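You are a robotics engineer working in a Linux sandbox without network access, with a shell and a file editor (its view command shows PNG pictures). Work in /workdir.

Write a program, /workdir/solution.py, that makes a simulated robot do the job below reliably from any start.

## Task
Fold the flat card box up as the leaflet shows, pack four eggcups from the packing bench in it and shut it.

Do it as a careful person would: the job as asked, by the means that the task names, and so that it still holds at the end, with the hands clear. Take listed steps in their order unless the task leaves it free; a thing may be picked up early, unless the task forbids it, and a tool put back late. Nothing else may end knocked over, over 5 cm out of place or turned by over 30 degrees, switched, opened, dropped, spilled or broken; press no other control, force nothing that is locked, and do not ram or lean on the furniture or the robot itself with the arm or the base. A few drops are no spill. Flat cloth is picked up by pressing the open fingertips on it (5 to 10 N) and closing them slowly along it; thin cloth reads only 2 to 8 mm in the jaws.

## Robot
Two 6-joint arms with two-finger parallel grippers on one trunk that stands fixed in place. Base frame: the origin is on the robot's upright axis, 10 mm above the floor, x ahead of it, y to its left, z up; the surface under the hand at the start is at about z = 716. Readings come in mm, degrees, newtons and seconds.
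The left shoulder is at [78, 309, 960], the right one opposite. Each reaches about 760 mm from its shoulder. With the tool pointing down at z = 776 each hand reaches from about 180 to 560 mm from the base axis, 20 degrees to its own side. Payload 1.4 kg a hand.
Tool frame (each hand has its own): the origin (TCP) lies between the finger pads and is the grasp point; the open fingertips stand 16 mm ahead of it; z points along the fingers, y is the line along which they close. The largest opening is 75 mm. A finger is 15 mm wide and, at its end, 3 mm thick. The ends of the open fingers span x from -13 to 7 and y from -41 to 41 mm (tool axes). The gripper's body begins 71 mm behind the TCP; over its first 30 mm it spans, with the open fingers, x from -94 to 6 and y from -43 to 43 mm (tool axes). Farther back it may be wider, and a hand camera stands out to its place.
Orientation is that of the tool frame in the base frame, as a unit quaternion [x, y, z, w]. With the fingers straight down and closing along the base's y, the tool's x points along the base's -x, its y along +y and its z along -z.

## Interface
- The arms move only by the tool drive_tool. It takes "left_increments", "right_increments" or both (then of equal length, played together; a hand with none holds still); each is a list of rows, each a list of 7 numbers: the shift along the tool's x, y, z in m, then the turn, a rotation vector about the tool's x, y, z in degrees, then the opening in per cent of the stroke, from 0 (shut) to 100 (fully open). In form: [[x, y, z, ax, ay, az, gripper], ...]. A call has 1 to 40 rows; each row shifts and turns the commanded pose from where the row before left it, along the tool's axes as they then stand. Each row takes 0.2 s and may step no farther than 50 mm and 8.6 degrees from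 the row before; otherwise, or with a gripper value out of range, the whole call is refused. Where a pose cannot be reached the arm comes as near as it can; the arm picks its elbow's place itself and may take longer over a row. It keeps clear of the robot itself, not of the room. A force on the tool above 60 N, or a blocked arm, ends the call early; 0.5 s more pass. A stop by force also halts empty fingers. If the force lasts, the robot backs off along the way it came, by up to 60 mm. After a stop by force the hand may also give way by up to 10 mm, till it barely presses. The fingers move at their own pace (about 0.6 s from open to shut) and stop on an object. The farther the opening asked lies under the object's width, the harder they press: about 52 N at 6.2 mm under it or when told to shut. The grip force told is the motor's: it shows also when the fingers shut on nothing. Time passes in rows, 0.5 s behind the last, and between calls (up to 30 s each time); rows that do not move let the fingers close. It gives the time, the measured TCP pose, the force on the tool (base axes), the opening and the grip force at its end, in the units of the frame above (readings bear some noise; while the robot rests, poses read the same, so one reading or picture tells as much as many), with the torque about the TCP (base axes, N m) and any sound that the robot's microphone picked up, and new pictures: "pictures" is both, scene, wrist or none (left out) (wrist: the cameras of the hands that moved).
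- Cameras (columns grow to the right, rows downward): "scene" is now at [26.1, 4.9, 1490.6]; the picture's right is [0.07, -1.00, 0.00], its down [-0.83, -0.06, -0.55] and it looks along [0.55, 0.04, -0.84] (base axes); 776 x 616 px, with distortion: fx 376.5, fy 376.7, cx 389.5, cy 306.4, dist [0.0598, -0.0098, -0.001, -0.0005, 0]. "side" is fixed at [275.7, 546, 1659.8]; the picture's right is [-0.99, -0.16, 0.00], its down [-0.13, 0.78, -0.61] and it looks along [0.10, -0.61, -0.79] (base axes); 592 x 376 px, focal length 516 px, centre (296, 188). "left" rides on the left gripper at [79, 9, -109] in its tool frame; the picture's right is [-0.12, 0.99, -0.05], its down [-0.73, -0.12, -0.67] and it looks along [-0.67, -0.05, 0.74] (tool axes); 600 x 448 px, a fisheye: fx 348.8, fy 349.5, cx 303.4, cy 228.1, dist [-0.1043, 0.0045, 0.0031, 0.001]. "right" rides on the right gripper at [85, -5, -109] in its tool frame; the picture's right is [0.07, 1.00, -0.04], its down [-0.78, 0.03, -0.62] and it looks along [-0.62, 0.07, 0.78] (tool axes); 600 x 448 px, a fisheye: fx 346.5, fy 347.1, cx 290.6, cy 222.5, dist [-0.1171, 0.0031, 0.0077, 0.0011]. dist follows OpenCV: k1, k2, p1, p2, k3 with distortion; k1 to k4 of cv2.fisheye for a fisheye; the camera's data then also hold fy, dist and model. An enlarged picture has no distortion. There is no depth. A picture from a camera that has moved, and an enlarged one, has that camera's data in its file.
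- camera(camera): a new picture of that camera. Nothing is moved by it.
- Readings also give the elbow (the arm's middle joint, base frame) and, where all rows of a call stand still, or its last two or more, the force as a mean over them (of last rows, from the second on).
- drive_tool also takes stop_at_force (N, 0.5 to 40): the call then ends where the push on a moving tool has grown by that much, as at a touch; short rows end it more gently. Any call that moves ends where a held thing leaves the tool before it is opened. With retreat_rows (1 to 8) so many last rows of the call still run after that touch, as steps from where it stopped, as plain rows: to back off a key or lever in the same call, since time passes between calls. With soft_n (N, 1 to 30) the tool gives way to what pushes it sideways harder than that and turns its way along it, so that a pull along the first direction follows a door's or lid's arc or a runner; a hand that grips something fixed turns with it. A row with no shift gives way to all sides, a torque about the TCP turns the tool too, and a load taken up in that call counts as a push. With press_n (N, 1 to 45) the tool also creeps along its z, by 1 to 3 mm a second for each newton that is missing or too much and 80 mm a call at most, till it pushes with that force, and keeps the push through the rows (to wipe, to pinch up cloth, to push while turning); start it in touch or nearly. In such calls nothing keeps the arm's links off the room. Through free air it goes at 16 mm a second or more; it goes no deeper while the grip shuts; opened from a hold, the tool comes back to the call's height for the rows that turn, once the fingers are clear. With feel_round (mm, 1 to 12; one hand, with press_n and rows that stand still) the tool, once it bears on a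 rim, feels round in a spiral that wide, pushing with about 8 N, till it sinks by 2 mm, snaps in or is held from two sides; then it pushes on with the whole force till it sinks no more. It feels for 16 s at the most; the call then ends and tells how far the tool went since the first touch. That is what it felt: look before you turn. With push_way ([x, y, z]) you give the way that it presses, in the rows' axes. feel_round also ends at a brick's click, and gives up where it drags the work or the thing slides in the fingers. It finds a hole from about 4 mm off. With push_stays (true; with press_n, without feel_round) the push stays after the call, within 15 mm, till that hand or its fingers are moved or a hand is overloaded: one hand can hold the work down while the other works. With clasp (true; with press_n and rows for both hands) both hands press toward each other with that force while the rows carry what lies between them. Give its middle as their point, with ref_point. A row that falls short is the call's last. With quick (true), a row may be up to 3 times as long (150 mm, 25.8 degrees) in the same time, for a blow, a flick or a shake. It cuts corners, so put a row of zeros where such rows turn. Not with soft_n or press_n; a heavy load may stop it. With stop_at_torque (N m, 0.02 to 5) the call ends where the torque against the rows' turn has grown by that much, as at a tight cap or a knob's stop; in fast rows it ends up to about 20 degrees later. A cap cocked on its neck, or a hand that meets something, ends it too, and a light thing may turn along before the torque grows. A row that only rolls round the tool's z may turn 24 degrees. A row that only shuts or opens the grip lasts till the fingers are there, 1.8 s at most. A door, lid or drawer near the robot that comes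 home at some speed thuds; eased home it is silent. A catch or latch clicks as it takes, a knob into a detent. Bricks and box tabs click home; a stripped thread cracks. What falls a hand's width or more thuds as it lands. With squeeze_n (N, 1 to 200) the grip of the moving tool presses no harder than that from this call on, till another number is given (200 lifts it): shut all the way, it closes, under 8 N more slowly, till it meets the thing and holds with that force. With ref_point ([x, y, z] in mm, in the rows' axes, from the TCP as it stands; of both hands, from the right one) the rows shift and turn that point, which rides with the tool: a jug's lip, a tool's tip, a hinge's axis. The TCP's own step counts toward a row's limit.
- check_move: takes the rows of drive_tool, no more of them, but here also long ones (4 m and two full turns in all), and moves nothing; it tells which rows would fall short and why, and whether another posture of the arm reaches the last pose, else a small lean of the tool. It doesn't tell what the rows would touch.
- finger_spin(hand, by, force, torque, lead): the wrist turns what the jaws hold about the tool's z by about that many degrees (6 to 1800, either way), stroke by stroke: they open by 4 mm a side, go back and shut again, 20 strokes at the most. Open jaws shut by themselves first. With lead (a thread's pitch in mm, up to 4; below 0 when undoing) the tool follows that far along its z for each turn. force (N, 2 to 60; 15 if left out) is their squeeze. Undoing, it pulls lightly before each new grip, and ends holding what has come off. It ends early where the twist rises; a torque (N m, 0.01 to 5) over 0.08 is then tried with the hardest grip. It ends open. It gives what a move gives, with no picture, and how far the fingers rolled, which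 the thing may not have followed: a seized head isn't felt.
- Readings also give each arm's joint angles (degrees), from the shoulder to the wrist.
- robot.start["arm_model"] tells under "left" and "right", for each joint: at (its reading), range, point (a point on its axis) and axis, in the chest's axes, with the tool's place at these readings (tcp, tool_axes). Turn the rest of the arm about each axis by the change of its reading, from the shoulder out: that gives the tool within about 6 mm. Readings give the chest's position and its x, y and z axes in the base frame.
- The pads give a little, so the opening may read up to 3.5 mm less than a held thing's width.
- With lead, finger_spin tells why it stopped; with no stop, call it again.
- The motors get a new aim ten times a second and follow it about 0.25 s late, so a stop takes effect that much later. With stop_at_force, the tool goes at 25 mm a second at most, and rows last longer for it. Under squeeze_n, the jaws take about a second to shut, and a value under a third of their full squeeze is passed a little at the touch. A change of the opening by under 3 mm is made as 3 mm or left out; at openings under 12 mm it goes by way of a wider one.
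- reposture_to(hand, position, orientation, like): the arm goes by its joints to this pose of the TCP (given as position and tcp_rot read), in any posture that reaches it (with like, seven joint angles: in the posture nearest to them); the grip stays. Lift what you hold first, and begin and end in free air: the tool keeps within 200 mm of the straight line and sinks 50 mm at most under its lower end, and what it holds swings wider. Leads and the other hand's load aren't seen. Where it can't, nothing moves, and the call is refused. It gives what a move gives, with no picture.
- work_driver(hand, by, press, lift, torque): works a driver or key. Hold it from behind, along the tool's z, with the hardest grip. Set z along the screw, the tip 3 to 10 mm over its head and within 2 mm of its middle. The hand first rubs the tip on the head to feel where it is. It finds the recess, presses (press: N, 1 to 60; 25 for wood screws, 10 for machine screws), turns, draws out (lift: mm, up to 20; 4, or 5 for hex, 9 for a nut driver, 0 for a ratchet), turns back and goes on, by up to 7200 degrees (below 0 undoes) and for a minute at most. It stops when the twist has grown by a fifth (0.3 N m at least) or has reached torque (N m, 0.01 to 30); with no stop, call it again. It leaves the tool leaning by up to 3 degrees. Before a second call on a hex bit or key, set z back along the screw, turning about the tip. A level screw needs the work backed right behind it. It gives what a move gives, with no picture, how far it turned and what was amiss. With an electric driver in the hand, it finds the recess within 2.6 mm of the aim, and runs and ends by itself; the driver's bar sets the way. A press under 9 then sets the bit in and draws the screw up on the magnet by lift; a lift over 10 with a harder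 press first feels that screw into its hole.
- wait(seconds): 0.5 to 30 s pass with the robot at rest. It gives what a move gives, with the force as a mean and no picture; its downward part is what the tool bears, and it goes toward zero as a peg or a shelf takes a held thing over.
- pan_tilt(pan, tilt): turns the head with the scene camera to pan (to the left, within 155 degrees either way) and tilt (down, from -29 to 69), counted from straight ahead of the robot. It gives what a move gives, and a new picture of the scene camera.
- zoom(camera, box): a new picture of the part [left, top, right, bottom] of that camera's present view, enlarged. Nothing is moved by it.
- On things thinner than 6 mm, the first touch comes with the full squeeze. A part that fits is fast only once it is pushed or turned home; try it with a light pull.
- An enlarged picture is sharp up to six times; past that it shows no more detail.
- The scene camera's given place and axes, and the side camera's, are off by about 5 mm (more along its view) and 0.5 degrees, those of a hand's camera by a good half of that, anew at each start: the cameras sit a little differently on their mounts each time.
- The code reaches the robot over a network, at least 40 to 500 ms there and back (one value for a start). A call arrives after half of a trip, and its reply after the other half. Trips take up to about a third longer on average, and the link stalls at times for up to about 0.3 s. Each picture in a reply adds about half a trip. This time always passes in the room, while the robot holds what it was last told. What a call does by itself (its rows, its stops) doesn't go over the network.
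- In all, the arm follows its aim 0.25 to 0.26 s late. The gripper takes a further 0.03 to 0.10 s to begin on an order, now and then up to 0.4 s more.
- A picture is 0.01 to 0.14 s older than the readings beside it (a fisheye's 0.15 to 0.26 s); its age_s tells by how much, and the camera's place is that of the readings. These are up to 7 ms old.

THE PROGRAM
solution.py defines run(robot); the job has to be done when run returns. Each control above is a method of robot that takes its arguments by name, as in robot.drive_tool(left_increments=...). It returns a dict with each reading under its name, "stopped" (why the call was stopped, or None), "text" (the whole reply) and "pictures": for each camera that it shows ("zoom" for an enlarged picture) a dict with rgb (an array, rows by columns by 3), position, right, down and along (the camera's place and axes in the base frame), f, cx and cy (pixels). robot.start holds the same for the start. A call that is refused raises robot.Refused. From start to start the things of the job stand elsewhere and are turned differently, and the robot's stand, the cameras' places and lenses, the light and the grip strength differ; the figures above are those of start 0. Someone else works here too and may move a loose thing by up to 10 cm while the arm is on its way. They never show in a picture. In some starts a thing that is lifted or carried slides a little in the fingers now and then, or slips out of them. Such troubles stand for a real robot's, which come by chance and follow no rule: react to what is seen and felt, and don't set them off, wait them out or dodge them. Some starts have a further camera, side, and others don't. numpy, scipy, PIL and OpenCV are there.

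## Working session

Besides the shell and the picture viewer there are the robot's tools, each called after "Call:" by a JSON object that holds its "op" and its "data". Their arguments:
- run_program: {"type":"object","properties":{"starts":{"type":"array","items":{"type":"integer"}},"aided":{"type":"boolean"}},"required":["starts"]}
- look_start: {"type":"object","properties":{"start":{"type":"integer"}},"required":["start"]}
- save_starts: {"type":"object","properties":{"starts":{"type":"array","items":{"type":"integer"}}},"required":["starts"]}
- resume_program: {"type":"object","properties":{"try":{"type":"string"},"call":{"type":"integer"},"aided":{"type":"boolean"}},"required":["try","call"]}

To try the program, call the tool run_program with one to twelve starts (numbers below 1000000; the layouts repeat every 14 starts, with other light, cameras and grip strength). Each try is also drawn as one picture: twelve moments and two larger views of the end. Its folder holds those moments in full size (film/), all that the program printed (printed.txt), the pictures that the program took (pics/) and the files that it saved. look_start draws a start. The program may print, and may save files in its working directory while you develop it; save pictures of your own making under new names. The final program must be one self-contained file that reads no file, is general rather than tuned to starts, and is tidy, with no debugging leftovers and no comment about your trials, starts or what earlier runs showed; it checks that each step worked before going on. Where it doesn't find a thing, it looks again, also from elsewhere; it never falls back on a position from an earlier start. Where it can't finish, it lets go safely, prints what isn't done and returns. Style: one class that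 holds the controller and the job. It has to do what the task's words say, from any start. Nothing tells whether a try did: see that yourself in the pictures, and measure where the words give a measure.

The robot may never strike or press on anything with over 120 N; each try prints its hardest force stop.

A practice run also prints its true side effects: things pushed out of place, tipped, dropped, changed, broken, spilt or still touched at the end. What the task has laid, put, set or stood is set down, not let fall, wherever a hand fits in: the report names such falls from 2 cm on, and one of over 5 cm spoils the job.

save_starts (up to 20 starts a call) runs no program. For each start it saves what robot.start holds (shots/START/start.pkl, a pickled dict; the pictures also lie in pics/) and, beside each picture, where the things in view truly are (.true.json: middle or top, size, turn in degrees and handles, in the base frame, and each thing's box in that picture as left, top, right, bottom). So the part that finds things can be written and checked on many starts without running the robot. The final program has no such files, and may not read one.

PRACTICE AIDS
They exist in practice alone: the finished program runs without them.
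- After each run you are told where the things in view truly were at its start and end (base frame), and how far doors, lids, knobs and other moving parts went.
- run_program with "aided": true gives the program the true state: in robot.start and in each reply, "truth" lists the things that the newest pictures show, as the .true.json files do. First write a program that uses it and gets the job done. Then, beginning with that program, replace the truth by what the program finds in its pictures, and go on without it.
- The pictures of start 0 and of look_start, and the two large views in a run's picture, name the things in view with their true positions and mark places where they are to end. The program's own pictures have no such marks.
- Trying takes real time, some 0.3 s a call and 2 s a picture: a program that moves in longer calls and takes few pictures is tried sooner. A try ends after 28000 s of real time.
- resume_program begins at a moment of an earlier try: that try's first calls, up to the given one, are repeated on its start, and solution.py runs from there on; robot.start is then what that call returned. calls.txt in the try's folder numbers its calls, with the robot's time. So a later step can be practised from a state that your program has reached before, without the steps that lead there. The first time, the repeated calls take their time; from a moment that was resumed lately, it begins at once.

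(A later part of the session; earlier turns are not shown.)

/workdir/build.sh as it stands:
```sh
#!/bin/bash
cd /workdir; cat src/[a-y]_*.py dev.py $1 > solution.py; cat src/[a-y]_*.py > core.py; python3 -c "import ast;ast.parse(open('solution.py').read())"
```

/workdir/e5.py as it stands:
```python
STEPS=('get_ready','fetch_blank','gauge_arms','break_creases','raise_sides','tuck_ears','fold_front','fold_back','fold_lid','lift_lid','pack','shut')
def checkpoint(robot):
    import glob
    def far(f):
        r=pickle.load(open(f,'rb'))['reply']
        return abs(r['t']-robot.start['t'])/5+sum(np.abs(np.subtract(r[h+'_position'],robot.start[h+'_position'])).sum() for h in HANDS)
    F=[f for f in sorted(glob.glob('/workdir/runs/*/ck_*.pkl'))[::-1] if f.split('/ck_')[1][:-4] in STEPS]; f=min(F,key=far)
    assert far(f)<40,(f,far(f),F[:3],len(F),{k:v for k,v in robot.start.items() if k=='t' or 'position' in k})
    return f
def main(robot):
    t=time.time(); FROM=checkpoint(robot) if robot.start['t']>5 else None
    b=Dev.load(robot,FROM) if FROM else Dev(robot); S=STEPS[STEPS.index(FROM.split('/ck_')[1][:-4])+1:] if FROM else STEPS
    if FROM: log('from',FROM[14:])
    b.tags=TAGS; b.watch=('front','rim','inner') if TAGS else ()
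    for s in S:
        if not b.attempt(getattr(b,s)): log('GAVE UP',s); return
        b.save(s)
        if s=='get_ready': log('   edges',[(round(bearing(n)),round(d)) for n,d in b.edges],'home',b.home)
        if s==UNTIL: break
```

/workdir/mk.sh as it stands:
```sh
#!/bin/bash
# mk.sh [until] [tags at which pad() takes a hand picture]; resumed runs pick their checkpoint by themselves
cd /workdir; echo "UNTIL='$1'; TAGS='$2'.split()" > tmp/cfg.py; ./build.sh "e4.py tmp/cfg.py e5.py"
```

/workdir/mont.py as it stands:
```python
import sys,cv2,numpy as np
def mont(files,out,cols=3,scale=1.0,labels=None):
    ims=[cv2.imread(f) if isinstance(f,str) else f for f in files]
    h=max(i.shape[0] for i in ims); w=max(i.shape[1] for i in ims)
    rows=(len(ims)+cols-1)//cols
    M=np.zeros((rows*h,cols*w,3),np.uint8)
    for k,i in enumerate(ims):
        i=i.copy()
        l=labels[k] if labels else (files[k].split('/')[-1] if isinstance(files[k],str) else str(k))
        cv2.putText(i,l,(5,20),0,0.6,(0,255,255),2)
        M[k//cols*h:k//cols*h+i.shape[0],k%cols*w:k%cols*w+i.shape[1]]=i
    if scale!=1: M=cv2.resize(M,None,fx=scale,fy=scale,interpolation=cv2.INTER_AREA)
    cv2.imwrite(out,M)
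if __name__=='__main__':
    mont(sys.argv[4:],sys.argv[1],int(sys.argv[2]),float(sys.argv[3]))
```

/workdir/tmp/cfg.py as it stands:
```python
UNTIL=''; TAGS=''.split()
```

Call:
{"op": "run_program", "data": {"starts": [193,194,195,196,197,198,199,200,201,202,203,204]}}

```text
start 193: the program ran to its end; ended at 1910 s after 758 calls; force stops 0; side effects: none; picture: runs/109_start193/film.png
truly, at the start (base frame, mm): flat card box middle [537.0, -54.0, 730.0], turned 161.0 degrees; eggcup middle [539.0, 188.0, 746.0], turned 175.0 degrees; flat card box inside top [536.0, -56.0, 731.0], turned 161.0 degrees; eggcup middle [382.0, 289.0, 746.0], turned 95.0 degrees; eggcup middle [337.0, 107.0, 746.0], turned 27.0 degrees; eggcup middle [458.0, 208.0, 746.0], turned 155.0 degrees; flat card box right back ear middle [400.0, -126.0, 730.0], turned to 0.0 degrees (shut 90.0, open 0.0); flat card box right side middle [435.0, -20.0, 730.0], turned to -0.0 degrees (shut 90.0, open 0.0); flat card box right lid wing middle [374.0, -234.0, 730.0], turned to 0.0 degrees (shut 90.0, open 0.0); flat card box back wall middle [501.0, -161.0, 730.0], turned to -0.0 degrees (shut 90.0, open 0.0); flat card box right front ear middle [472.0, 87.0, 730.0], turned to -0.0 degrees (shut 90.0, open 0.0); flat card box lid middle [466.0, -262.0, 730.0], turned to 0.0 degrees (shut 90.0, open 0.0); flat card box front wall middle [573.0, 52.0, 730.0], turned to -0.0 degrees (shut 90.0, open 0.0); flat card box wall top middle [582.0, 79.0, 730.0], turned to -0.0 degrees (shut 90.0, open 0.0); flat card box left back ear middle [602.0, -194.0, 730.0], turned to 0.0 degrees (shut 90.0, open 0.0); flat card box inner wall middle [591.0, 106.0, 730.0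], turned to -0.0 degrees (shut 90.0, open 0.0)
truly, at the end (base frame, mm): flat card box middle [401.0, 6.0, 730.0], turned 180.0 degrees; eggcup middle [439.0, 37.0, 749.0], turned -168.0 degrees; flat card box inside top [401.0, 4.0, 731.0], turned 180.0 degrees; eggcup middle [439.0, -29.0, 749.0], turned -168.0 degrees; eggcup middle [364.0, -29.0, 749.0], turned 96.0 degrees; eggcup middle [362.0, 38.0, 749.0], turned 60.0 degrees; folded green t-shirt middle [386.0, 804.0, 758.0]; folded green t-shirt middle [395.0, 803.0, 738.0]; paperweight middle [431.0, 823.0, 774.0], turned 39.0 degrees
truly, parts that move: flat card box right back ear turns from 90 (shut) to 0 (open) degrees: 0 at the start, -68.9 to 148.9 on the way, 89.5 at the end; flat card box right side turns from 90 (shut) to 0 (open) degrees: -0 at the start, -0 to 157.9 on the way, 89.7 at the end; flat card box right lid wing turns from 90 (shut) to 0 (open) degrees: 0 at the start, 0 to 172 on the way, 93.9 at the end; flat card box back wall turns from 90 (shut) to 0 (open) degrees: -0 at the start, -1.5 to 90.5 on the way, 87.7 at the end; flat card box right front ear turns from 90 (shut) to 0 (open) degrees: -0 at the start, -69 to 148.2 on the way, 89.6 at the end; flat card box lid turns from 90 (shut) to 0 (open) degrees: 0 at the start, -1.6 to 94.7 on the way, 94.6 at the end; flat card box front wall turns from 90 (shut) to 0 (open) degrees: -0 at the start, -0.1 to 90.5 on the way, 89.5 at the end; flat card box wall top turns from 90 (shut) to 0 (open) degrees: -0 at the start, -0.6 to 85.3 on the way, 83.8 at the end
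The box is packed and shut.

start 194: the program ran to its end; ended at 1722 s after 611 calls; force stops 0; side effects: none; picture: runs/109_start194/film.png
truly, at the start (base frame, mm): flat card box middle [460.0, -295.0, 736.0], turned 179.0 degrees; eggcup middle [596.0, 43.0, 752.0], turned -97.0 degrees; flat card box inside top [460.0, -297.0, 738.0], turned 179.0 degrees; eggcup middle [533.0, -37.0, 752.0], turned 138.0 degrees; eggcup middle [334.0, -1.0, 752.0], turned 20.0 degrees; eggcup middle [378.0, 80.0, 752.0], turned 26.0 degrees; flat card box right side middle [353.0, -294.0, 736.0], turned to -0.0 degrees (shut 90.0, open 0.0); flat card box right front ear middle [354.0, -182.0, 736.0], turned to -0.0 degrees (shut 90.0, open 0.0); flat card box front wall middle [461.0, -183.0, 736.0], turned to -0.0 degrees (shut 90.0, open 0.0); flat card box wall top middle [462.0, -154.0, 736.0], turned to -0.0 degrees (shut 90.0, open 0.0); flat card box right back ear middle [352.0, -406.0, 736.0], turned to 0.0 degrees (shut 90.0, open 0.0); flat card box inner wall middle [462.0, -126.0, 736.0], turned to -0.0 degrees (shut 90.0, open 0.0); flat card box back wall middle [459.0, -408.0, 736.0], turned to -0.0 degrees (shut 90.0, open 0.0); flat card box left side middle [568.0, -296.0, 736.0], turned to -0.0 degrees (shut 90.0, open 0.0); flat card box left front ear middle [568.0, -184.0, 736.0], turned to -0.0 degrees (shut 90.0, open 0.0); flat card box right lid wing middle [362.0, -517.0, 736.0], turned to 0.0 degrees (shut 90.0, open 0.0)
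truly, at the end (base frame, mm): flat card box middle [389.0, -4.0, 736.0], turned 179.0 degrees; eggcup middle [429.0, 24.0, 755.0], turned -67.0 degrees; flat card box inside top [389.0, -6.0, 738.0], turned 179.0 degrees; eggcup middle [424.0, -44.0, 755.0], turned 164.0 degrees; eggcup middle [353.0, -43.0, 755.0], turned 55.0 degrees; eggcup middle [354.0, 26.0, 755.0], turned 65.0 degrees; paperweight middle [364.0, 765.0, 781.0], turned -41.0 degrees; folded green t-shirt middle [337.0, 805.0, 764.0]; folded green t-shirt middle [338.0, 797.0, 744.0]
truly, parts that move: flat card box right side turns from 90 (shut) to 0 (open) degrees: -0 at the start, -0 to 152.7 on the way, 89.7 at the end; flat card box right front ear turns from 90 (shut) to 0 (open) degrees: -0 at the start, -50.8 to 148.7 on the way, 89.6 at the end; flat card box front wall turns from 90 (shut) to 0 (open) degrees: -0 at the start, -0.1 to 90.6 on the way, 89.5 at the end; flat card box wall top turns from 90 (shut) to 0 (open) degrees: -0 at the start, -0.6 to 82.9 on the way, 82.7 at the end; flat card box right back ear turns from 90 (shut) to 0 (open) degrees: 0 at the start, -50.7 to 142.8 on the way, 89.8 at the end; flat card box inner wall turns from 90 (shut) to 0 (open) degrees: -0 at the start, -0 to 126.1 on the way, 96.4 at the end; flat card box back wall turns from 90 (shut) to 0 (open) degrees: -0 at the start, -1.4 to 90.5 on the way, 87.7 at the end; flat card box left side turns from 90 (shut) to 0 (open) degrees: -0 at the start, -0 to 154 on the way, 88.8 at the end
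The box is packed and shut.

start 195: the program ran to its end; ended at 1581 s after 609 calls; force stops 0; side effects: none; picture: runs/109_start195/film.png
truly, at the start (base frame, mm): flat card box middle [487.0, -184.0, 732.0], turned -170.0 degrees; eggcup middle [511.0, 118.0, 747.0], turned 149.0 degrees; flat card box inside top [487.0, -186.0, 733.0], turned -170.0 degrees; eggcup middle [407.0, 168.0, 747.0], turned 98.0 degrees; eggcup middle [422.0, 57.0, 747.0], turned 38.0 degrees; eggcup middle [669.0, 99.0, 747.0], turned -159.0 degrees; flat card box right front ear middle [362.0, -92.0, 732.0], turned to -0.0 degrees (shut 90.0, open 0.0); flat card box right side middle [381.0, -203.0, 732.0], turned to 0.0 degrees (shut 90.0, open 0.0); flat card box front wall middle [467.0, -73.0, 732.0], turned to -0.0 degrees (shut 90.0, open 0.0); flat card box wall top middle [462.0, -45.0, 732.0], turned to -0.0 degrees (shut 90.0, open 0.0); flat card box inner wall middle [457.0, -17.0, 732.0], turned to -0.0 degrees (shut 90.0, open 0.0); flat card box right back ear middle [401.0, -313.0, 732.0], turned to 0.0 degrees (shut 90.0, open 0.0); flat card box back wall middle [507.0, -294.0, 732.0], turned to -0.0 degrees (shut 90.0, open 0.0); flat card box left front ear middle [572.0, -54.0, 732.0], turned to -0.0 degrees (shut 90.0, open 0.0); flat card box left side middle [592.0, -165.0, 732.0], turned to -0.0 degrees (shut 90.0, open 0.0); flat card box left back ear middle [612.0, -275.0, 732.0], turned to 0.0 degrees (shut 90.0, open 0.0)
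truly, at the end (base frame, mm): flat card box middle [434.0, -15.0, 732.0], turned -180.0 degrees; eggcup middle [475.0, -50.0, 750.0], turned 151.0 degrees; flat card box inside top [434.0, -17.0, 733.0], turned -180.0 degrees; eggcup middle [475.0, 16.0, 750.0], turned 69.0 degrees; eggcup middle [402.0, 16.0, 750.0], turned 113.0 degrees; eggcup middle [403.0, -56.0, 750.0], turned -160.0 degrees; paperweight middle [418.0, 745.0, 776.0], turned -36.0 degrees; folded green t-shirt middle [389.0, 785.0, 760.0]; folded green t-shirt middle [391.0, 776.0, 740.0]
truly, parts that move: flat card box right front ear turns from 90 (shut) to 0 (open) degrees: -0 at the start, -64.5 to 145.9 on the way, 89.6 at the end; flat card box right side turns from 90 (shut) to 0 (open) degrees: 0 at the start, 0 to 156.8 on the way, 89.5 at the end; flat card box front wall turns from 90 (shut) to 0 (open) degrees: -0 at the start, -0.1 to 90.6 on the way, 89.5 at the end; flat card box wall top turns from 90 (shut) to 0 (open) degrees: -0 at the start, -0 to 87.9 on the way, 86.2 at the end; flat card box inner wall turns from 90 (shut) to 0 (open) degrees: -0 at the start, -0 to 126.2 on the way, 92.9 at the end; flat card box right back ear turns from 90 (shut) to 0 (open) degrees: 0 at the start, -64.5 to 147.9 on the way, 89.6 at the end; flat card box back wall turns from 90 (shut) to 0 (open) degrees: -0 at the start, -1.2 to 90.5 on the way, 89.5 at the end; flat card box left front ear turns from 90 (shut) to 0 (open) degrees: -0 at the start, -28.3 to 144.5 on the way, 89.6 at the end
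The box is packed and shut.

start 196: the program ran to its end; ended at 1924 s after 731 calls; force stops 0; side effects: none; picture: runs/109_start196/film.png
truly, at the start (base frame, mm): flat card box middle [380.0, -240.0, 717.0], turned 163.0 degrees; eggcup middle [298.0, 67.0, 732.0], turned -6.0 degrees; flat card box inside top [379.0, -241.0, 718.0], turned 163.0 degrees; eggcup middle [331.0, 156.0, 732.0], turned 34.0 degrees; eggcup middle [510.0, 174.0, 732.0], turned -155.0 degrees; eggcup middle [404.0, 65.0, 732.0], turned 135.0 degrees; flat card box right side middle [277.0, -208.0, 717.0], turned to -0.0 degrees (shut 90.0, open 0.0); flat card box right front ear middle [310.0, -101.0, 717.0], turned to -0.0 degrees (shut 90.0, open 0.0); flat card box right back ear middle [245.0, -315.0, 717.0], turned to 0.0 degrees (shut 90.0, open 0.0); flat card box inner wall middle [429.0, -77.0, 717.0], turned to -0.0 degrees (shut 90.0, open 0.0); flat card box front wall middle [412.0, -132.0, 717.0], turned to -0.0 degrees (shut 90.0, open 0.0); flat card box wall top middle [421.0, -105.0, 717.0], turned to -0.0 degrees (shut 90.0, open 0.0); flat card box back wall middle [347.0, -347.0, 717.0], turned to -0.0 degrees (shut 90.0, open 0.0); flat card box left side middle [482.0, -271.0, 717.0], turned to -0.0 degrees (shut 90.0, open 0.0); flat card box left front ear middle [515.0, -163.0, 717.0], turned to -0.0 degrees (shut 90.0, open 0.0); flat card box right lid wing middle [222.0, -424.0, 717.0], turned to 0.0 degrees (shut 90.0, open 0.0)
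truly, at the end (base frame, mm): flat card box middle [393.0, 5.0, 717.0], turned 180.0 degrees; eggcup middle [361.0, -32.0, 735.0], turned -139.0 degrees; flat card box inside top [393.0, 3.0, 718.0], turned 180.0 degrees; eggcup middle [429.0, 36.0, 735.0], turned 165.0 degrees; eggcup middle [432.0, -33.0, 735.0], turned 64.0 degrees; eggcup middle [359.0, 37.0, 735.0], turned 41.0 degrees; paperweight middle [386.0, 797.0, 761.0], turned -19.0 degrees; folded green t-shirt middle [346.0, 827.0, 745.0]; folded green t-shirt middle [351.0, 820.0, 725.0]; saucer middle [561.0, 712.0, 728.0], turned 27.0 degrees
truly, parts that move: flat card box right side turns from 90 (shut) to 0 (open) degrees: -0 at the start, -0 to 155 on the way, 89.7 at the end; flat card box right front ear turns from 90 (shut) to 0 (open) degrees: -0 at the start, -58.7 to 147.1 on the way, 89.6 at the end; flat card box right back ear turns from 90 (shut) to 0 (open) degrees: 0 at the start, -58.7 to 144.6 on the way, 89.5 at the end; flat card box inner wall turns from 90 (shut) to 0 (open) degrees: -0 at the start, -0 to 126.8 on the way, 98.7 at the end; flat card box front wall turns from 90 (shut) to 0 (open) degrees: -0 at the start, -0.1 to 90.5 on the way, 89.5 at the end; flat card box wall top turns from 90 (shut) to 0 (open) degrees: -0 at the start, -0.6 to 81.8 on the way, 80.4 at the end; flat card box back wall turns from 90 (shut) to 0 (open) degrees: -0 at the start, -1.3 to 90.5 on the way, 87.7 at the end; flat card box left side turns from 90 (shut) to 0 (open) degrees: -0 at the start, -0 to 147.2 on the way, 89.5 at the end
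The box is packed and shut.

start 197: the program ran to its end; ended at 1592 s after 623 calls; force stops 0; side effects: none; picture: runs/109_start197/film.png
truly, at the start (base frame, mm): flat card box middle [502.0, -292.0, 727.0], turned 178.0 degrees; eggcup middle [479.0, 212.0, 742.0], turned 57.0 degrees; flat card box inside top [502.0, -293.0, 729.0], turned 178.0 degrees; eggcup middle [606.0, 88.0, 742.0], turned -120.0 degrees; eggcup middle [367.0, 42.0, 742.0], turned 15.0 degrees; eggcup middle [595.0, -27.0, 742.0], turned 171.0 degrees; flat card box right front ear middle [399.0, -175.0, 727.0], turned to -0.0 degrees (shut 90.0, open 0.0); flat card box right side middle [395.0, -288.0, 727.0], turned to -0.0 degrees (shut 90.0, open 0.0); flat card box front wall middle [506.0, -179.0, 727.0], turned to -0.0 degrees (shut 90.0, open 0.0); flat card box wall top middle [507.0, -151.0, 727.0], turned to -0.0 degrees (shut 90.0, open 0.0); flat card box right back ear middle [391.0, -399.0, 727.0], turned to 0.0 degrees (shut 90.0, open 0.0); flat card box inner wall middle [508.0, -122.0, 727.0], turned to -0.0 degrees (shut 90.0, open 0.0); flat card box back wall middle [498.0, -404.0, 727.0], turned to -0.0 degrees (shut 90.0, open 0.0); flat card box left front ear middle [613.0, -183.0, 727.0], turned to -0.0 degrees (shut 90.0, open 0.0); flat card box left side middle [609.0, -296.0, 727.0], turned to -0.0 degrees (shut 90.0, open 0.0); flat card box right lid wing middle [397.0, -511.0, 727.0], turned to 0.0 degrees (shut 90.0, open 0.0)
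truly, at the end (base frame, mm): flat card box middle [406.0, -16.0, 727.0], turned -179.0 degrees; eggcup middle [444.0, -52.0, 745.0], turned -157.0 degrees; flat card box inside top [407.0, -18.0, 729.0], turned -179.0 degrees; eggcup middle [374.0, -54.0, 745.0], turned 75.0 degrees; eggcup middle [445.0, 15.0, 745.0], turned 61.0 degrees; eggcup middle [372.0, 15.0, 745.0], turned -105.0 degrees; folded green t-shirt middle [283.0, 816.0, 755.0]; paperweight middle [333.0, 810.0, 772.0], turned 12.0 degrees; folded green t-shirt middle [291.0, 812.0, 735.0]
truly, parts that move: flat card box right front ear turns from 90 (shut) to 0 (open) degrees: -0 at the start, -63.8 to 148.5 on the way, 89.6 at the end; flat card box right side turns from 90 (shut) to 0 (open) degrees: -0 at the start, -0 to 156.6 on the way, 89.5 at the end; flat card box front wall turns from 90 (shut) to 0 (open) degrees: -0 at the start, -0.1 to 90.6 on the way, 89.5 at the end; flat card box wall top turns from 90 (shut) to 0 (open) degrees: -0 at the start, -0 to 86.6 on the way, 85.3 at the end; flat card box right back ear turns from 90 (shut) to 0 (open) degrees: 0 at the start, -63.8 to 144.3 on the way, 89.6 at the end; flat card box inner wall turns from 90 (shut) to 0 (open) degrees: -0 at the start, -0 to 126.9 on the way, 93.8 at the end; flat card box back wall turns from 90 (shut) to 0 (open) degrees: -0 at the start, -1.3 to 90.5 on the way, 89.9 at the end; flat card box left front ear turns from 90 (shut) to 0 (open) degrees: -0 at the start, -61.3 to 147.3 on the way, 89.6 at the end
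The box is packed and shut.

start 198: the program ran to its end; ended at 1728 s after 654 calls; force stops 0; side effects: none; picture: runs/109_start198/film.png
truly, at the start (base frame, mm): flat card box middle [516.0, -275.0, 723.0], turned -163.0 degrees; eggcup middle [452.0, 43.0, 738.0], turned 128.0 degrees; flat card box inside top [516.0, -276.0, 724.0], turned -163.0 degrees; eggcup middle [344.0, 107.0, 738.0], turned 99.0 degrees; eggcup middle [565.0, 139.0, 738.0], turned -137.0 degrees; eggcup middle [380.0, -12.0, 738.0], turned -2.0 degrees; paperweight middle [301.0, 673.0, 767.0], turned -51.0 degrees; flat card box right front ear middle [380.0, -199.0, 723.0], turned to -0.0 degrees (shut 90.0, open 0.0); folded green t-shirt middle [284.0, 720.0, 751.0]; folded green t-shirt middle [284.0, 711.0, 731.0]; flat card box inner wall middle [465.0, -113.0, 723.0], turned to -0.0 degrees (shut 90.0, open 0.0); flat card box wall top middle [474.0, -140.0, 723.0], turned to -0.0 degrees (shut 90.0, open 0.0); flat card box right side middle [413.0, -307.0, 723.0], turned to -0.0 degrees (shut 90.0, open 0.0); flat card box front wall middle [482.0, -168.0, 723.0], turned to -0.0 degrees (shut 90.0, open 0.0); flat card box left front ear middle [584.0, -135.0, 723.0], turned to -0.0 degrees (shut 90.0, open 0.0); flat card box right back ear middle [447.0, -413.0, 723.0], turned to 0.0 degrees (shut 90.0, open 0.0)
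truly, at the end (base frame, mm): flat card box middle [391.0, 6.0, 723.0], turned -179.0 degrees; eggcup middle [429.0, 35.0, 741.0], turned -120.0 degrees; eggcup middle [429.0, -33.0, 741.0], turned 159.0 degrees; eggcup middle [359.0, 36.0, 741.0], turned 29.0 degrees; eggcup middle [353.0, -31.0, 741.0], turned 130.0 degrees; paperweight middle [301.0, 673.0, 767.0], turned -51.0 degrees; folded green t-shirt middle [284.0, 720.0, 751.0]; folded green t-shirt middle [284.0, 711.0, 731.0]
truly, parts that move: flat card box right front ear turns from 90 (shut) to 0 (open) degrees: -0 at the start, -68.3 to 146 on the way, 89.6 at the end; flat card box inner wall turns from 90 (shut) to 0 (open) degrees: -0 at the start, -0 to 129.6 on the way, 94.6 at the end; flat card box wall top turns from 90 (shut) to 0 (open) degrees: -0 at the start, -0.4 to 86.2 on the way, 84.6 at the end; flat card box right side turns from 90 (shut) to 0 (open) degrees: -0 at the start, -0 to 157.8 on the way, 89.7 at the end; flat card box front wall turns from 90 (shut) to 0 (open) degrees: -0 at the start, -0.1 to 90.6 on the way, 89.5 at the end; flat card box left front ear turns from 90 (shut) to 0 (open) degrees: -0 at the start, -55.7 to 146.4 on the way, 89.6 at the end; flat card box right back ear turns from 90 (shut) to 0 (open) degrees: 0 at the start, -68.2 to 147.7 on the way, 89.5 at the end; flat card box right lid wing turns from 90 (shut) to 0 (open) degrees: 0 at the start, 0 to 172 on the way, 95 at the end
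The box is packed and shut.

start 199: the program ran to its end; ended at 1529 s after 597 calls; force stops 0; side effects: none; picture: runs/109_start199/film.png
truly, at the start (base frame, mm): flat card box middle [494.0, -183.0, 720.0], turned -155.0 degrees; eggcup middle [444.0, 238.0, 736.0], turned 50.0 degrees; flat card box inside top [494.0, -184.0, 722.0], turned -155.0 degrees; eggcup middle [379.0, 94.0, 736.0], turned 10.0 degrees; eggcup middle [639.0, 196.0, 736.0], turned -111.0 degrees; eggcup middle [530.0, 103.0, 736.0], turned -171.0 degrees; flat card box right front ear middle [349.0, -126.0, 720.0], turned to -0.0 degrees (shut 90.0, open 0.0); flat card box front wall middle [446.0, -81.0, 720.0], turned to -0.0 degrees (shut 90.0, open 0.0); flat card box wall top middle [434.0, -55.0, 720.0], turned to -0.0 degrees (shut 90.0, open 0.0); flat card box right side middle [397.0, -228.0, 720.0], turned to -0.0 degrees (shut 90.0, open 0.0); flat card box inner wall middle [422.0, -29.0, 720.0], turned to -0.0 degrees (shut 90.0, open 0.0); flat card box left front ear middle [543.0, -36.0, 720.0], turned to -0.0 degrees (shut 90.0, open 0.0); flat card box right back ear middle [444.0, -329.0, 720.0], turned to 0.0 degrees (shut 90.0, open 0.0); flat card box left side middle [591.0, -137.0, 720.0], turned to -0.0 degrees (shut 90.0, open 0.0); flat card box back wall middle [541.0, -285.0, 720.0], turned to -0.0 degrees (shut 90.0, open 0.0); flat card box left back ear middle [638.0, -239.0, 720.0], turned to 0.0 degrees (shut 90.0, open 0.0)
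truly, at the end (base frame, mm): flat card box middle [395.0, -8.0, 720.0], turned 179.0 degrees; eggcup middle [435.0, 22.0, 739.0], turned -156.0 degrees; flat card box inside top [395.0, -10.0, 722.0], turned 179.0 degrees; eggcup middle [435.0, -45.0, 739.0], turned 41.0 degrees; eggcup middle [360.0, 23.0, 739.0], turned -96.0 degrees; paperweight middle [292.0, 732.0, 764.0], turned -45.0 degrees; folded green t-shirt middle [268.0, 775.0, 748.0]; folded green t-shirt middle [269.0, 766.0, 728.0]
truly, parts that move: flat card box right front ear turns from 90 (shut) to 0 (open) degrees: -0 at the start, -63 to 147.2 on the way, 89.6 at the end; flat card box front wall turns from 90 (shut) to 0 (open) degrees: -0 at the start, -0.2 to 90.6 on the way, 89.5 at the end; flat card box wall top turns from 90 (shut) to 0 (open) degrees: -0 at the start, -0.4 to 81.6 on the way, 80.2 at the end; flat card box right side turns from 90 (shut) to 0 (open) degrees: -0 at the start, -0 to 156.4 on the way, 89.5 at the end; flat card box inner wall turns from 90 (shut) to 0 (open) degrees: -0 at the start, -0 to 126.2 on the way, 98.9 at the end; flat card box left front ear turns from 90 (shut) to 0 (open) degrees: -0 at the start, -52.2 to 146.8 on the way, 89.6 at the end; flat card box right back ear turns from 90 (shut) to 0 (open) degrees: 0 at the start, -62.9 to 146 on the way, 89.8 at the end; flat card box left side turns from 90 (shut) to 0 (open) degrees: -0 at the start, -0 to 153.4 on the way, 88.7 at the end
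The box is packed and shut.

start 200: the program ran to its end; ended at 1719 s after 701 calls; force stops 0; side effects: none; picture: runs/109_start200/film.png
truly, at the start (base frame, mm): flat card box middle [351.0, -161.0, 718.0], turned 171.0 degrees; eggcup middle [532.0, 34.0, 735.0], turned -174.0 degrees; flat card box inside top [351.0, -163.0, 720.0], turned 171.0 degrees; eggcup middle [316.0, 134.0, 735.0], turned 69.0 degrees; eggcup middle [448.0, 103.0, 735.0], turned 138.0 degrees; eggcup middle [262.0, 31.0, 735.0], turned -32.0 degrees; paperweight middle [307.0, 731.0, 763.0], turned -19.0 degrees; flat card box right side middle [245.0, -144.0, 718.0], turned to -0.0 degrees (shut 90.0, open 0.0); folded green t-shirt middle [267.0, 758.0, 746.0]; folded green t-shirt middle [271.0, 751.0, 726.0]; flat card box right back ear middle [228.0, -255.0, 718.0], turned to 0.0 degrees (shut 90.0, open 0.0); flat card box right front ear middle [263.0, -33.0, 718.0], turned to -0.0 degrees (shut 90.0, open 0.0); flat card box back wall middle [334.0, -272.0, 718.0], turned to -0.0 degrees (shut 90.0, open 0.0); flat card box front wall middle [369.0, -50.0, 718.0], turned to -0.0 degrees (shut 90.0, open 0.0); flat card box wall top middle [373.0, -22.0, 718.0], turned to -0.0 degrees (shut 90.0, open 0.0); flat card box left side middle [457.0, -178.0, 718.0], turned to -0.0 degrees (shut 90.0, open 0.0)
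truly, at the end (base frame, mm): flat card box middle [379.0, -25.0, 718.0], turned 176.0 degrees; eggcup middle [418.0, 3.0, 738.0], turned -144.0 degrees; flat card box inside top [379.0, -27.0, 720.0], turned 176.0 degrees; eggcup middle [415.0, -66.0, 738.0], turned 167.0 degrees; eggcup middle [341.0, -60.0, 738.0], turned 100.0 degrees; eggcup middle [347.0, 7.0, 738.0], turned 12.0 degrees; paperweight middle [307.0, 731.0, 763.0], turned -19.0 degrees; folded green t-shirt middle [267.0, 758.0, 746.0]; folded green t-shirt middle [271.0, 751.0, 726.0]; saucer middle [519.0, 743.0, 729.0], turned -32.0 degrees
truly, parts that move: flat card box right side turns from 90 (shut) to 0 (open) degrees: -0 at the start, -0 to 158.5 on the way, 89.7 at the end; flat card box right back ear turns from 90 (shut) to 0 (open) degrees: 0 at the start, -70.7 to 147.8 on the way, 89.5 at the end; flat card box right front ear turns from 90 (shut) to 0 (open) degrees: -0 at the start, -70.8 to 147.7 on the way, 89.6 at the end; flat card box back wall turns from 90 (shut) to 0 (open) degrees: -0 at the start, -0.8 to 90.5 on the way, 87.7 at the end; flat card box front wall turns from 90 (shut) to 0 (open) degrees: -0 at the start, -0.1 to 90.6 on the way, 89.4 at the end; flat card box wall top turns from 90 (shut) to 0 (open) degrees: -0 at the start, -0 to 89.4 on the way, 87.9 at the end; flat card box left side turns from 90 (shut) to 0 (open) degrees: -0 at the start, -0 to 154.6 on the way, 89.4 at the end; flat card box lid flap turns from 90 (shut) to 0 (open) degrees: 0 at the start, 0 to 113.9 on the way, 85.1 at the end
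The box is packed and shut.

start 201: the program ran to its end; ended at 2264 s after 845 calls; force stops 0; side effects: none; picture: runs/109_start201/film.png
truly, at the start (base frame, mm): flat card box middle [358.0, -174.0, 717.0], turned -148.0 degrees; eggcup middle [311.0, 59.0, 733.0], turned -15.0 degrees; flat card box inside top [359.0, -175.0, 718.0], turned -148.0 degrees; eggcup middle [422.0, 51.0, 733.0], turned 126.0 degrees; eggcup middle [281.0, 148.0, 733.0], turned 67.0 degrees; eggcup middle [370.0, 160.0, 733.0], turned -125.0 degrees; flat card box left side middle [449.0, -117.0, 717.0], turned to -0.0 degrees (shut 90.0, open 0.0); flat card box front wall middle [299.0, -78.0, 717.0], turned to -0.0 degrees (shut 90.0, open 0.0); flat card box left front ear middle [390.0, -22.0, 717.0], turned to -0.0 degrees (shut 90.0, open 0.0); flat card box wall top middle [284.0, -54.0, 717.0], turned to -0.0 degrees (shut 90.0, open 0.0); flat card box inner wall middle [269.0, -29.0, 717.0], turned to -0.0 degrees (shut 90.0, open 0.0); flat card box right side middle [267.0, -230.0, 717.0], turned to 0.0 degrees (shut 90.0, open 0.0); flat card box back wall middle [417.0, -269.0, 717.0], turned to -0.0 degrees (shut 90.0, open 0.0); flat card box left back ear middle [508.0, -212.0, 717.0], turned to 0.0 degrees (shut 90.0, open 0.0); flat card box right front ear middle [208.0, -134.0, 717.0], turned to -0.0 degrees (shut 90.0, open 0.0); flat card box right back ear middle [326.0, -325.0, 717.0], turned to 0.0 degrees (shut 90.0, open 0.0)
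truly, at the end (base frame, mm): flat card box middle [370.0, -8.0, 717.0], turned 180.0 degrees; eggcup middle [408.0, 22.0, 736.0], turned 157.0 degrees; flat card box inside top [370.0, -10.0, 718.0], turned 180.0 degrees; eggcup middle [409.0, -46.0, 736.0], turned -95.0 degrees; eggcup middle [339.0, 22.0, 736.0], turned 28.0 degrees; eggcup middle [334.0, -47.0, 736.0], turned 157.0 degrees; paperweight middle [193.0, 787.0, 761.0], turned 21.0 degrees; folded green t-shirt middle [143.0, 785.0, 745.0]; folded green t-shirt middle [151.0, 783.0, 725.0]; saucer middle [428.0, 740.0, 728.0], turned 53.0 degrees
truly, parts that move: flat card box left side turns from 90 (shut) to 0 (open) degrees: -0 at the start, -0 to 146.9 on the way, 88.8 at the end; flat card box front wall turns from 90 (shut) to 0 (open) degrees: -0 at the start, -4.2 to 90.6 on the way, 89.5 at the end; flat card box left front ear turns from 90 (shut) to 0 (open) degrees: -0 at the start, -28.4 to 147.8 on the way, 89.6 at the end; flat card box wall top turns from 90 (shut) to 0 (open) degrees: -0 at the start, -0.2 to 82.6 on the way, 80.9 at the end; flat card box inner wall turns from 90 (shut) to 0 (open) degrees: -0 at the start, -0 to 127.4 on the way, 98.2 at the end; flat card box right side turns from 90 (shut) to 0 (open) degrees: 0 at the start, 0 to 158.6 on the way, 89.7 at the end; flat card box back wall turns from 90 (shut) to 0 (open) degrees: -0 at the start, -1.8 to 90.5 on the way, 88.1 at the end; flat card box left back ear turns from 90 (shut) to 0 (open) degrees: 0 at the start, -28.3 to 153.2 on the way, 89.5 at the end
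While folding the far side: the right hand is held up
While folding the far side: the right hand is held up
While trying to raise the sides: the right hand is held up
While trying to raise the sides: the right hand is held up
While trying to fold the lid's wings and flap: the far wing does not stay folded
The box is packed and shut.

start 202: the program ran to its end; ended at 1776 s after 601 calls; force stops 0; side effects: none; picture: runs/109_start202/film.png
truly, at the start (base frame, mm): flat card box middle [439.0, -276.0, 720.0], turned -158.0 degrees; eggcup middle [508.0, -35.0, 735.0], turned 118.0 degrees; flat card box inside top [439.0, -278.0, 722.0], turned -158.0 degrees; eggcup middle [390.0, 91.0, 735.0], turned 72.0 degrees; eggcup middle [507.0, 83.0, 735.0], turned -160.0 degrees; eggcup middle [368.0, -44.0, 735.0], turned -20.0 degrees; flat card box right front ear middle [297.0, -213.0, 720.0], turned to -0.0 degrees (shut 90.0, open 0.0); flat card box front wall middle [396.0, -172.0, 720.0], turned to -0.0 degrees (shut 90.0, open 0.0); flat card box wall top middle [385.0, -146.0, 720.0], turned to -0.0 degrees (shut 90.0, open 0.0); flat card box inner wall middle [374.0, -119.0, 720.0], turned to -0.0 degrees (shut 90.0, open 0.0); flat card box right side middle [339.0, -317.0, 720.0], turned to -0.0 degrees (shut 90.0, open 0.0); flat card box left front ear middle [495.0, -131.0, 720.0], turned to -0.0 degrees (shut 90.0, open 0.0); flat card box left side middle [538.0, -235.0, 720.0], turned to -0.0 degrees (shut 90.0, open 0.0); flat card box right back ear middle [382.0, -420.0, 720.0], turned to 0.0 degrees (shut 90.0, open 0.0); flat card box back wall middle [481.0, -380.0, 720.0], turned to -0.0 degrees (shut 90.0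, open 0.0); flat card box left back ear middle [580.0, -339.0, 720.0], turned to 0.0 degrees (shut 90.0, open 0.0)
truly, at the end (base frame, mm): flat card box middle [386.0, -7.0, 720.0], turned 178.0 degrees; eggcup middle [351.0, -45.0, 738.0], turned 152.0 degrees; flat card box inside top [386.0, -9.0, 722.0], turned 178.0 degrees; eggcup middle [428.0, 20.0, 738.0], turned 103.0 degrees; eggcup middle [360.0, 24.0, 738.0], turned 42.0 degrees; paperweight middle [355.0, 709.0, 765.0], turned -6.0 degrees; folded green t-shirt middle [309.0, 727.0, 748.0]; folded green t-shirt middle [315.0, 721.0, 728.0]
truly, parts that move: flat card box right front ear turns from 90 (shut) to 0 (open) degrees: -0 at the start, -70.1 to 151.2 on the way, 89.6 at the end; flat card box front wall turns from 90 (shut) to 0 (open) degrees: -0 at the start, -0.1 to 90.6 on the way, 89.5 at the end; flat card box wall top turns from 90 (shut) to 0 (open) degrees: -0 at the start, -0 to 87.7 on the way, 86.1 at the end; flat card box inner wall turns from 90 (shut) to 0 (open) degrees: -0 at the start, -0 to 126.8 on the way, 93.1 at the end; flat card box right side turns from 90 (shut) to 0 (open) degrees: -0 at the start, -0 to 158.3 on the way, 89.7 at the end; flat card box left front ear turns from 90 (shut) to 0 (open) degrees: -0 at the start, -28.5 to 147.6 on the way, 89.6 at the end; flat card box left side turns from 90 (shut) to 0 (open) degrees: -0 at the start, -0 to 147 on the way, 89.1 at the end; flat card box right back ear turns from 90 (shut) to 0 (open) degrees: 0 at the start, -70.1 to 147.8 on the way, 89.5 at the end
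The box is packed and shut.

start 203: the program ran to its end; ended at 1683 s after 634 calls; force stops 0; side effects: none; picture: runs/109_start203/film.png
truly, at the start (base frame, mm): flat card box middle [410.0, -264.0, 732.0], turned -178.0 degrees; eggcup middle [476.0, -15.0, 748.0], turned 152.0 degrees; flat card box inside top [410.0, -265.0, 733.0], turned -178.0 degrees; eggcup middle [283.0, -34.0, 748.0], turned 6.0 degrees; eggcup middle [377.0, 135.0, 748.0], turned 31.0 degrees; eggcup middle [589.0, 118.0, 748.0], turned -136.0 degrees; flat card box front wall middle [405.0, -151.0, 732.0], turned to -0.0 degrees (shut 90.0, open 0.0); flat card box right front ear middle [299.0, -156.0, 732.0], turned to -0.0 degrees (shut 90.0, open 0.0); flat card box wall top middle [404.0, -122.0, 732.0], turned to -0.0 degrees (shut 90.0, open 0.0); flat card box inner wall middle [403.0, -94.0, 732.0], turned to -0.0 degrees (shut 90.0, open 0.0); flat card box right side middle [303.0, -268.0, 732.0], turned to -0.0 degrees (shut 90.0, open 0.0); flat card box left front ear middle [512.0, -147.0, 732.0], turned to -0.0 degrees (shut 90.0, open 0.0); flat card box left side middle [517.0, -259.0, 732.0], turned to -0.0 degrees (shut 90.0, open 0.0); flat card box back wall middle [415.0, -376.0, 732.0], turned to -0.0 degrees (shut 90.0, open 0.0); flat card box right back ear middle [308.0, -380.0, 732.0], turned to 0.0 degrees (shut 90.0, open 0.0); flat card box left back ear middle [522.0, -371.0, 732.0], turned to 0.0 degrees (shut 90.0, open 0.0)
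truly, at the end (base frame, mm): flat card box middle [400.0, -8.0, 732.0], turned -179.0 degrees; eggcup middle [435.0, 25.0, 751.0], turned -179.0 degrees; eggcup middle [365.0, -47.0, 751.0], turned 60.0 degrees; eggcup middle [348.0, 16.0, 751.0], turned 75.0 degrees; eggcup middle [437.0, -45.0, 751.0], turned -121.0 degrees; paperweight middle [295.0, 743.0, 777.0], turned 3.0 degrees; folded green t-shirt middle [248.0, 757.0, 759.0]; folded green t-shirt middle [254.0, 752.0, 740.0]; saucer middle [523.0, 752.0, 743.0], turned 12.0 degrees
truly, parts that move: flat card box front wall turns from 90 (shut) to 0 (open) degrees: -0 at the start, -0.1 to 90.6 on the way, 89.5 at the end; flat card box right front ear turns from 90 (shut) to 0 (open) degrees: -0 at the start, -71.5 to 146 on the way, 89.6 at the end; flat card box wall top turns from 90 (shut) to 0 (open) degrees: -0 at the start, -0 to 85.5 on the way, 83.9 at the end; flat card box inner wall turns from 90 (shut) to 0 (open) degrees: -0 at the start, -0 to 127.2 on the way, 95.2 at the end; flat card box right side turns from 90 (shut) to 0 (open) degrees: -0 at the start, -0 to 158.7 on the way, 89.6 at the end; flat card box left front ear turns from 90 (shut) to 0 (open) degrees: -0 at the start, -28.8 to 144.2 on the way, 89.6 at the end; flat card box left side turns from 90 (shut) to 0 (open) degrees: -0 at the start, -0 to 147 on the way, 89.1 at the end; flat card box back wall turns from 90 (shut) to 0 (open) degrees: -0 at the start, -0.7 to 90.5 on the way, 88.8 at the end
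While trying to shut the lid: the lid does not stay shut
The box is packed and shut.

start 204: the program ran to its end; ended at 1714 s after 652 calls; force stops 0; side effects: none; picture: runs/109_start204/film.png
truly, at the start (base frame, mm): flat card box middle [409.0, -245.0, 728.0], turned 153.0 degrees; eggcup middle [378.0, 153.0, 743.0], turned 60.0 degrees; flat card box inside top [409.0, -247.0, 729.0], turned 153.0 degrees; eggcup middle [514.0, 126.0, 743.0], turned -157.0 degrees; eggcup middle [514.0, 28.0, 743.0], turned 123.0 degrees; eggcup middle [370.0, -7.0, 743.0], turned -33.0 degrees; flat card box right side middle [314.0, -197.0, 728.0], turned to -0.0 degrees (shut 90.0, open 0.0); flat card box right back ear middle [264.0, -297.0, 728.0], turned to 0.0 degrees (shut 90.0, open 0.0); paperweight middle [395.0, 716.0, 772.0], turned 2.0 degrees; flat card box back wall middle [359.0, -346.0, 728.0], turned to -0.0 degrees (shut 90.0, open 0.0); folded green t-shirt middle [347.0, 727.0, 756.0]; folded green t-shirt middle [354.0, 722.0, 736.0]; flat card box right front ear middle [364.0, -97.0, 728.0], turned to -0.0 degrees (shut 90.0, open 0.0); flat card box front wall middle [460.0, -145.0, 728.0], turned to -0.0 degrees (shut 90.0, open 0.0); flat card box right lid wing middle [223.0, -400.0, 728.0], turned to 0.0 degrees (shut 90.0, open 0.0); flat card box wall top middle [473.0, -119.0, 728.0], turned to -0.0 degrees (shut 90.0, open 0.0)
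truly, at the end (base frame, mm): flat card box middle [399.0, -6.0, 728.0], turned -180.0 degrees; eggcup middle [368.0, -43.0, 746.0], turned 154.0 degrees; flat card box inside top [399.0, -7.0, 729.0], turned -180.0 degrees; eggcup middle [437.0, 26.0, 746.0], turned -141.0 degrees; eggcup middle [437.0, -44.0, 746.0], turned 89.0 degrees; eggcup middle [369.0, 25.0, 746.0], turned 15.0 degrees; folded green t-shirt middle [347.0, 727.0, 756.0]; paperweight middle [395.0, 716.0, 772.0], turned 2.0 degrees; folded green t-shirt middle [354.0, 722.0, 736.0]
truly, parts that move: flat card box right side turns from 90 (shut) to 0 (open) degrees: -0 at the start, -0 to 158.4 on the way, 90.2 at the end; flat card box right back ear turns from 90 (shut) to 0 (open) degrees: 0 at the start, -70.5 to 147.6 on the way, 89.5 at the end; flat card box back wall turns from 90 (shut) to 0 (open) degrees: -0 at the start, -1 to 90.5 on the way, 87.7 at the end; flat card box right front ear turns from 90 (shut) to 0 (open) degrees: -0 at the start, -70.5 to 151.4 on the way, 89.6 at the end; flat card box front wall turns from 90 (shut) to 0 (open) degrees: -0 at the start, -0.1 to 90.6 on the way, 89.6 at the end; flat card box right lid wing turns from 90 (shut) to 0 (open) degrees: 0 at the start, 0 to 172 on the way, 95.2 at the end; flat card box wall top turns from 90 (shut) to 0 (open) degrees: -0 at the start, -0 to 80 on the way, 79.1 at the end; flat card box lid flap turns from 90 (shut) to 0 (open) degrees: 0 at the start, 0 to 112.1 on the way, 85.2 at the end
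The box is packed and shut.
```

```bash
cd /workdir; cp final.py tmp/final_109.py; cp -r src tmp/src_109; ls runs/109_start203/pics | tail -22 | grep -v json | tr '\n' ' '; cat > ends.sh <<'EOF'
#!/bin/bash
# ends.sh NNN : the last picture of each start of a run, in tmp/a.png
cd /workdir; rm -f tmp/end_*; for d in runs/$1_*; do cp $(ls $d/pics/*.png $d/pics/*.jpg 2>/dev/null | sort | tail -1) tmp/end_${d##*start}.png; done; ./py mont.py tmp/a.png 4 ${2:-0.4} tmp/end_*
EOF
chmod +x ends.sh; ./ends.sh 109
```

```text
608_zoom.png 611_left.png 621_scene.png 622_zoom.png 625_left.png 635_scene.png 636_zoom.png 637_zoom.png 656_zoom.png 659_zoom.png 687_zoom.png 
```

View /workdir/tmp/a.png

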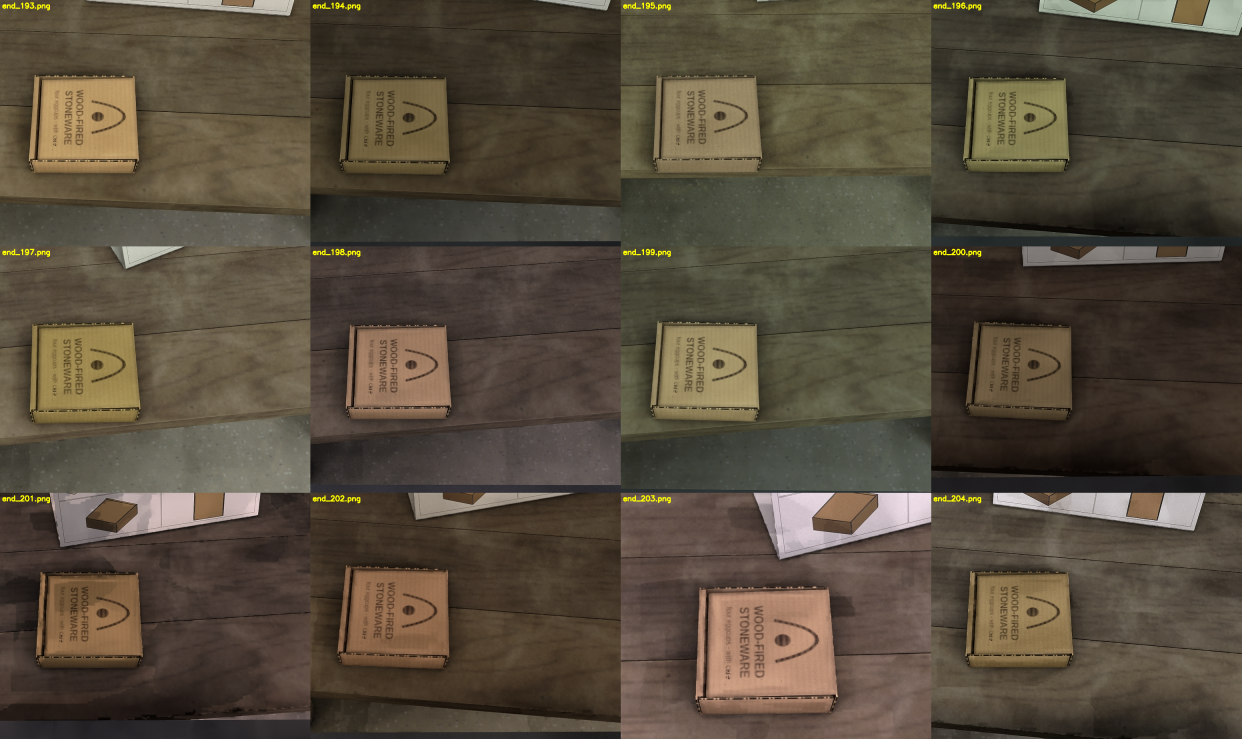

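```bash
cd /workdir; ./py mont.py tmp/a.png 2 0.62 $(ls runs/109_start199/pics/*.png | tail -2 | head -1) $(ls runs/109_start202/pics/*.png | tail -2 | head -1) runs/109_start203/pics/637_zoom.png runs/109_start203/pics/656_zoom.png; head -5 runs/109_start201/calls.txt; grep -vc "^$" runs/109_start201/calls.txt; grep -i "stop\|left the" runs/109_*/calls.txt | head
```

```text
1 0.8 s reposture_to
2 1.7 s reposture_to
3 6.8 s drive_tool
4 12.1 s drive_tool
5 13.2 s pan_tilt
845
```

View /workdir/tmp/a.png

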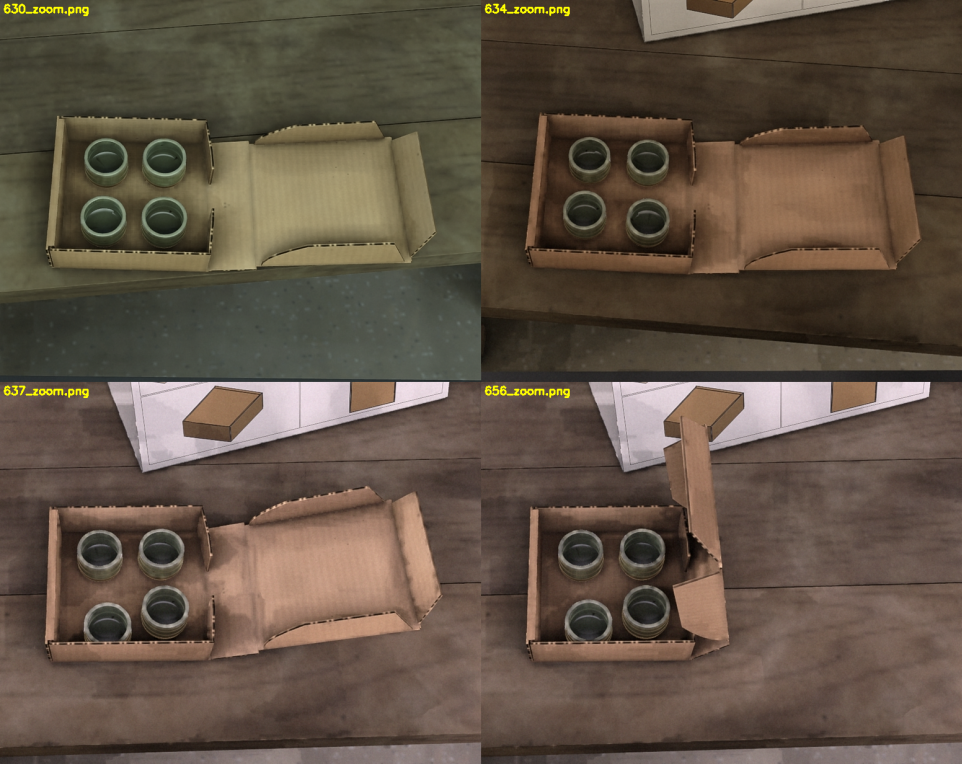

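```bash
cd /workdir; ./mk.sh; P=runs/109_start203/pics; ls $P/*.png | tail -19 | tr '\n' ' ' | sed "s#$P/##g"; ./py mont.py tmp/a.png 4 0.42 $(ls $P/*.png | tail -19 | grep -v scene | head -8)
```

```text
575_zoom.png 579_scene.png 580_zoom.png 583_left.png 593_scene.png 594_zoom.png 597_left.png 607_scene.png 608_zoom.png 611_left.png 621_scene.png 622_zoom.png 625_left.png 635_scene.png 636_zoom.png 637_zoom.png 656_zoom.png 659_zoom.png 687_zoom.png 
```

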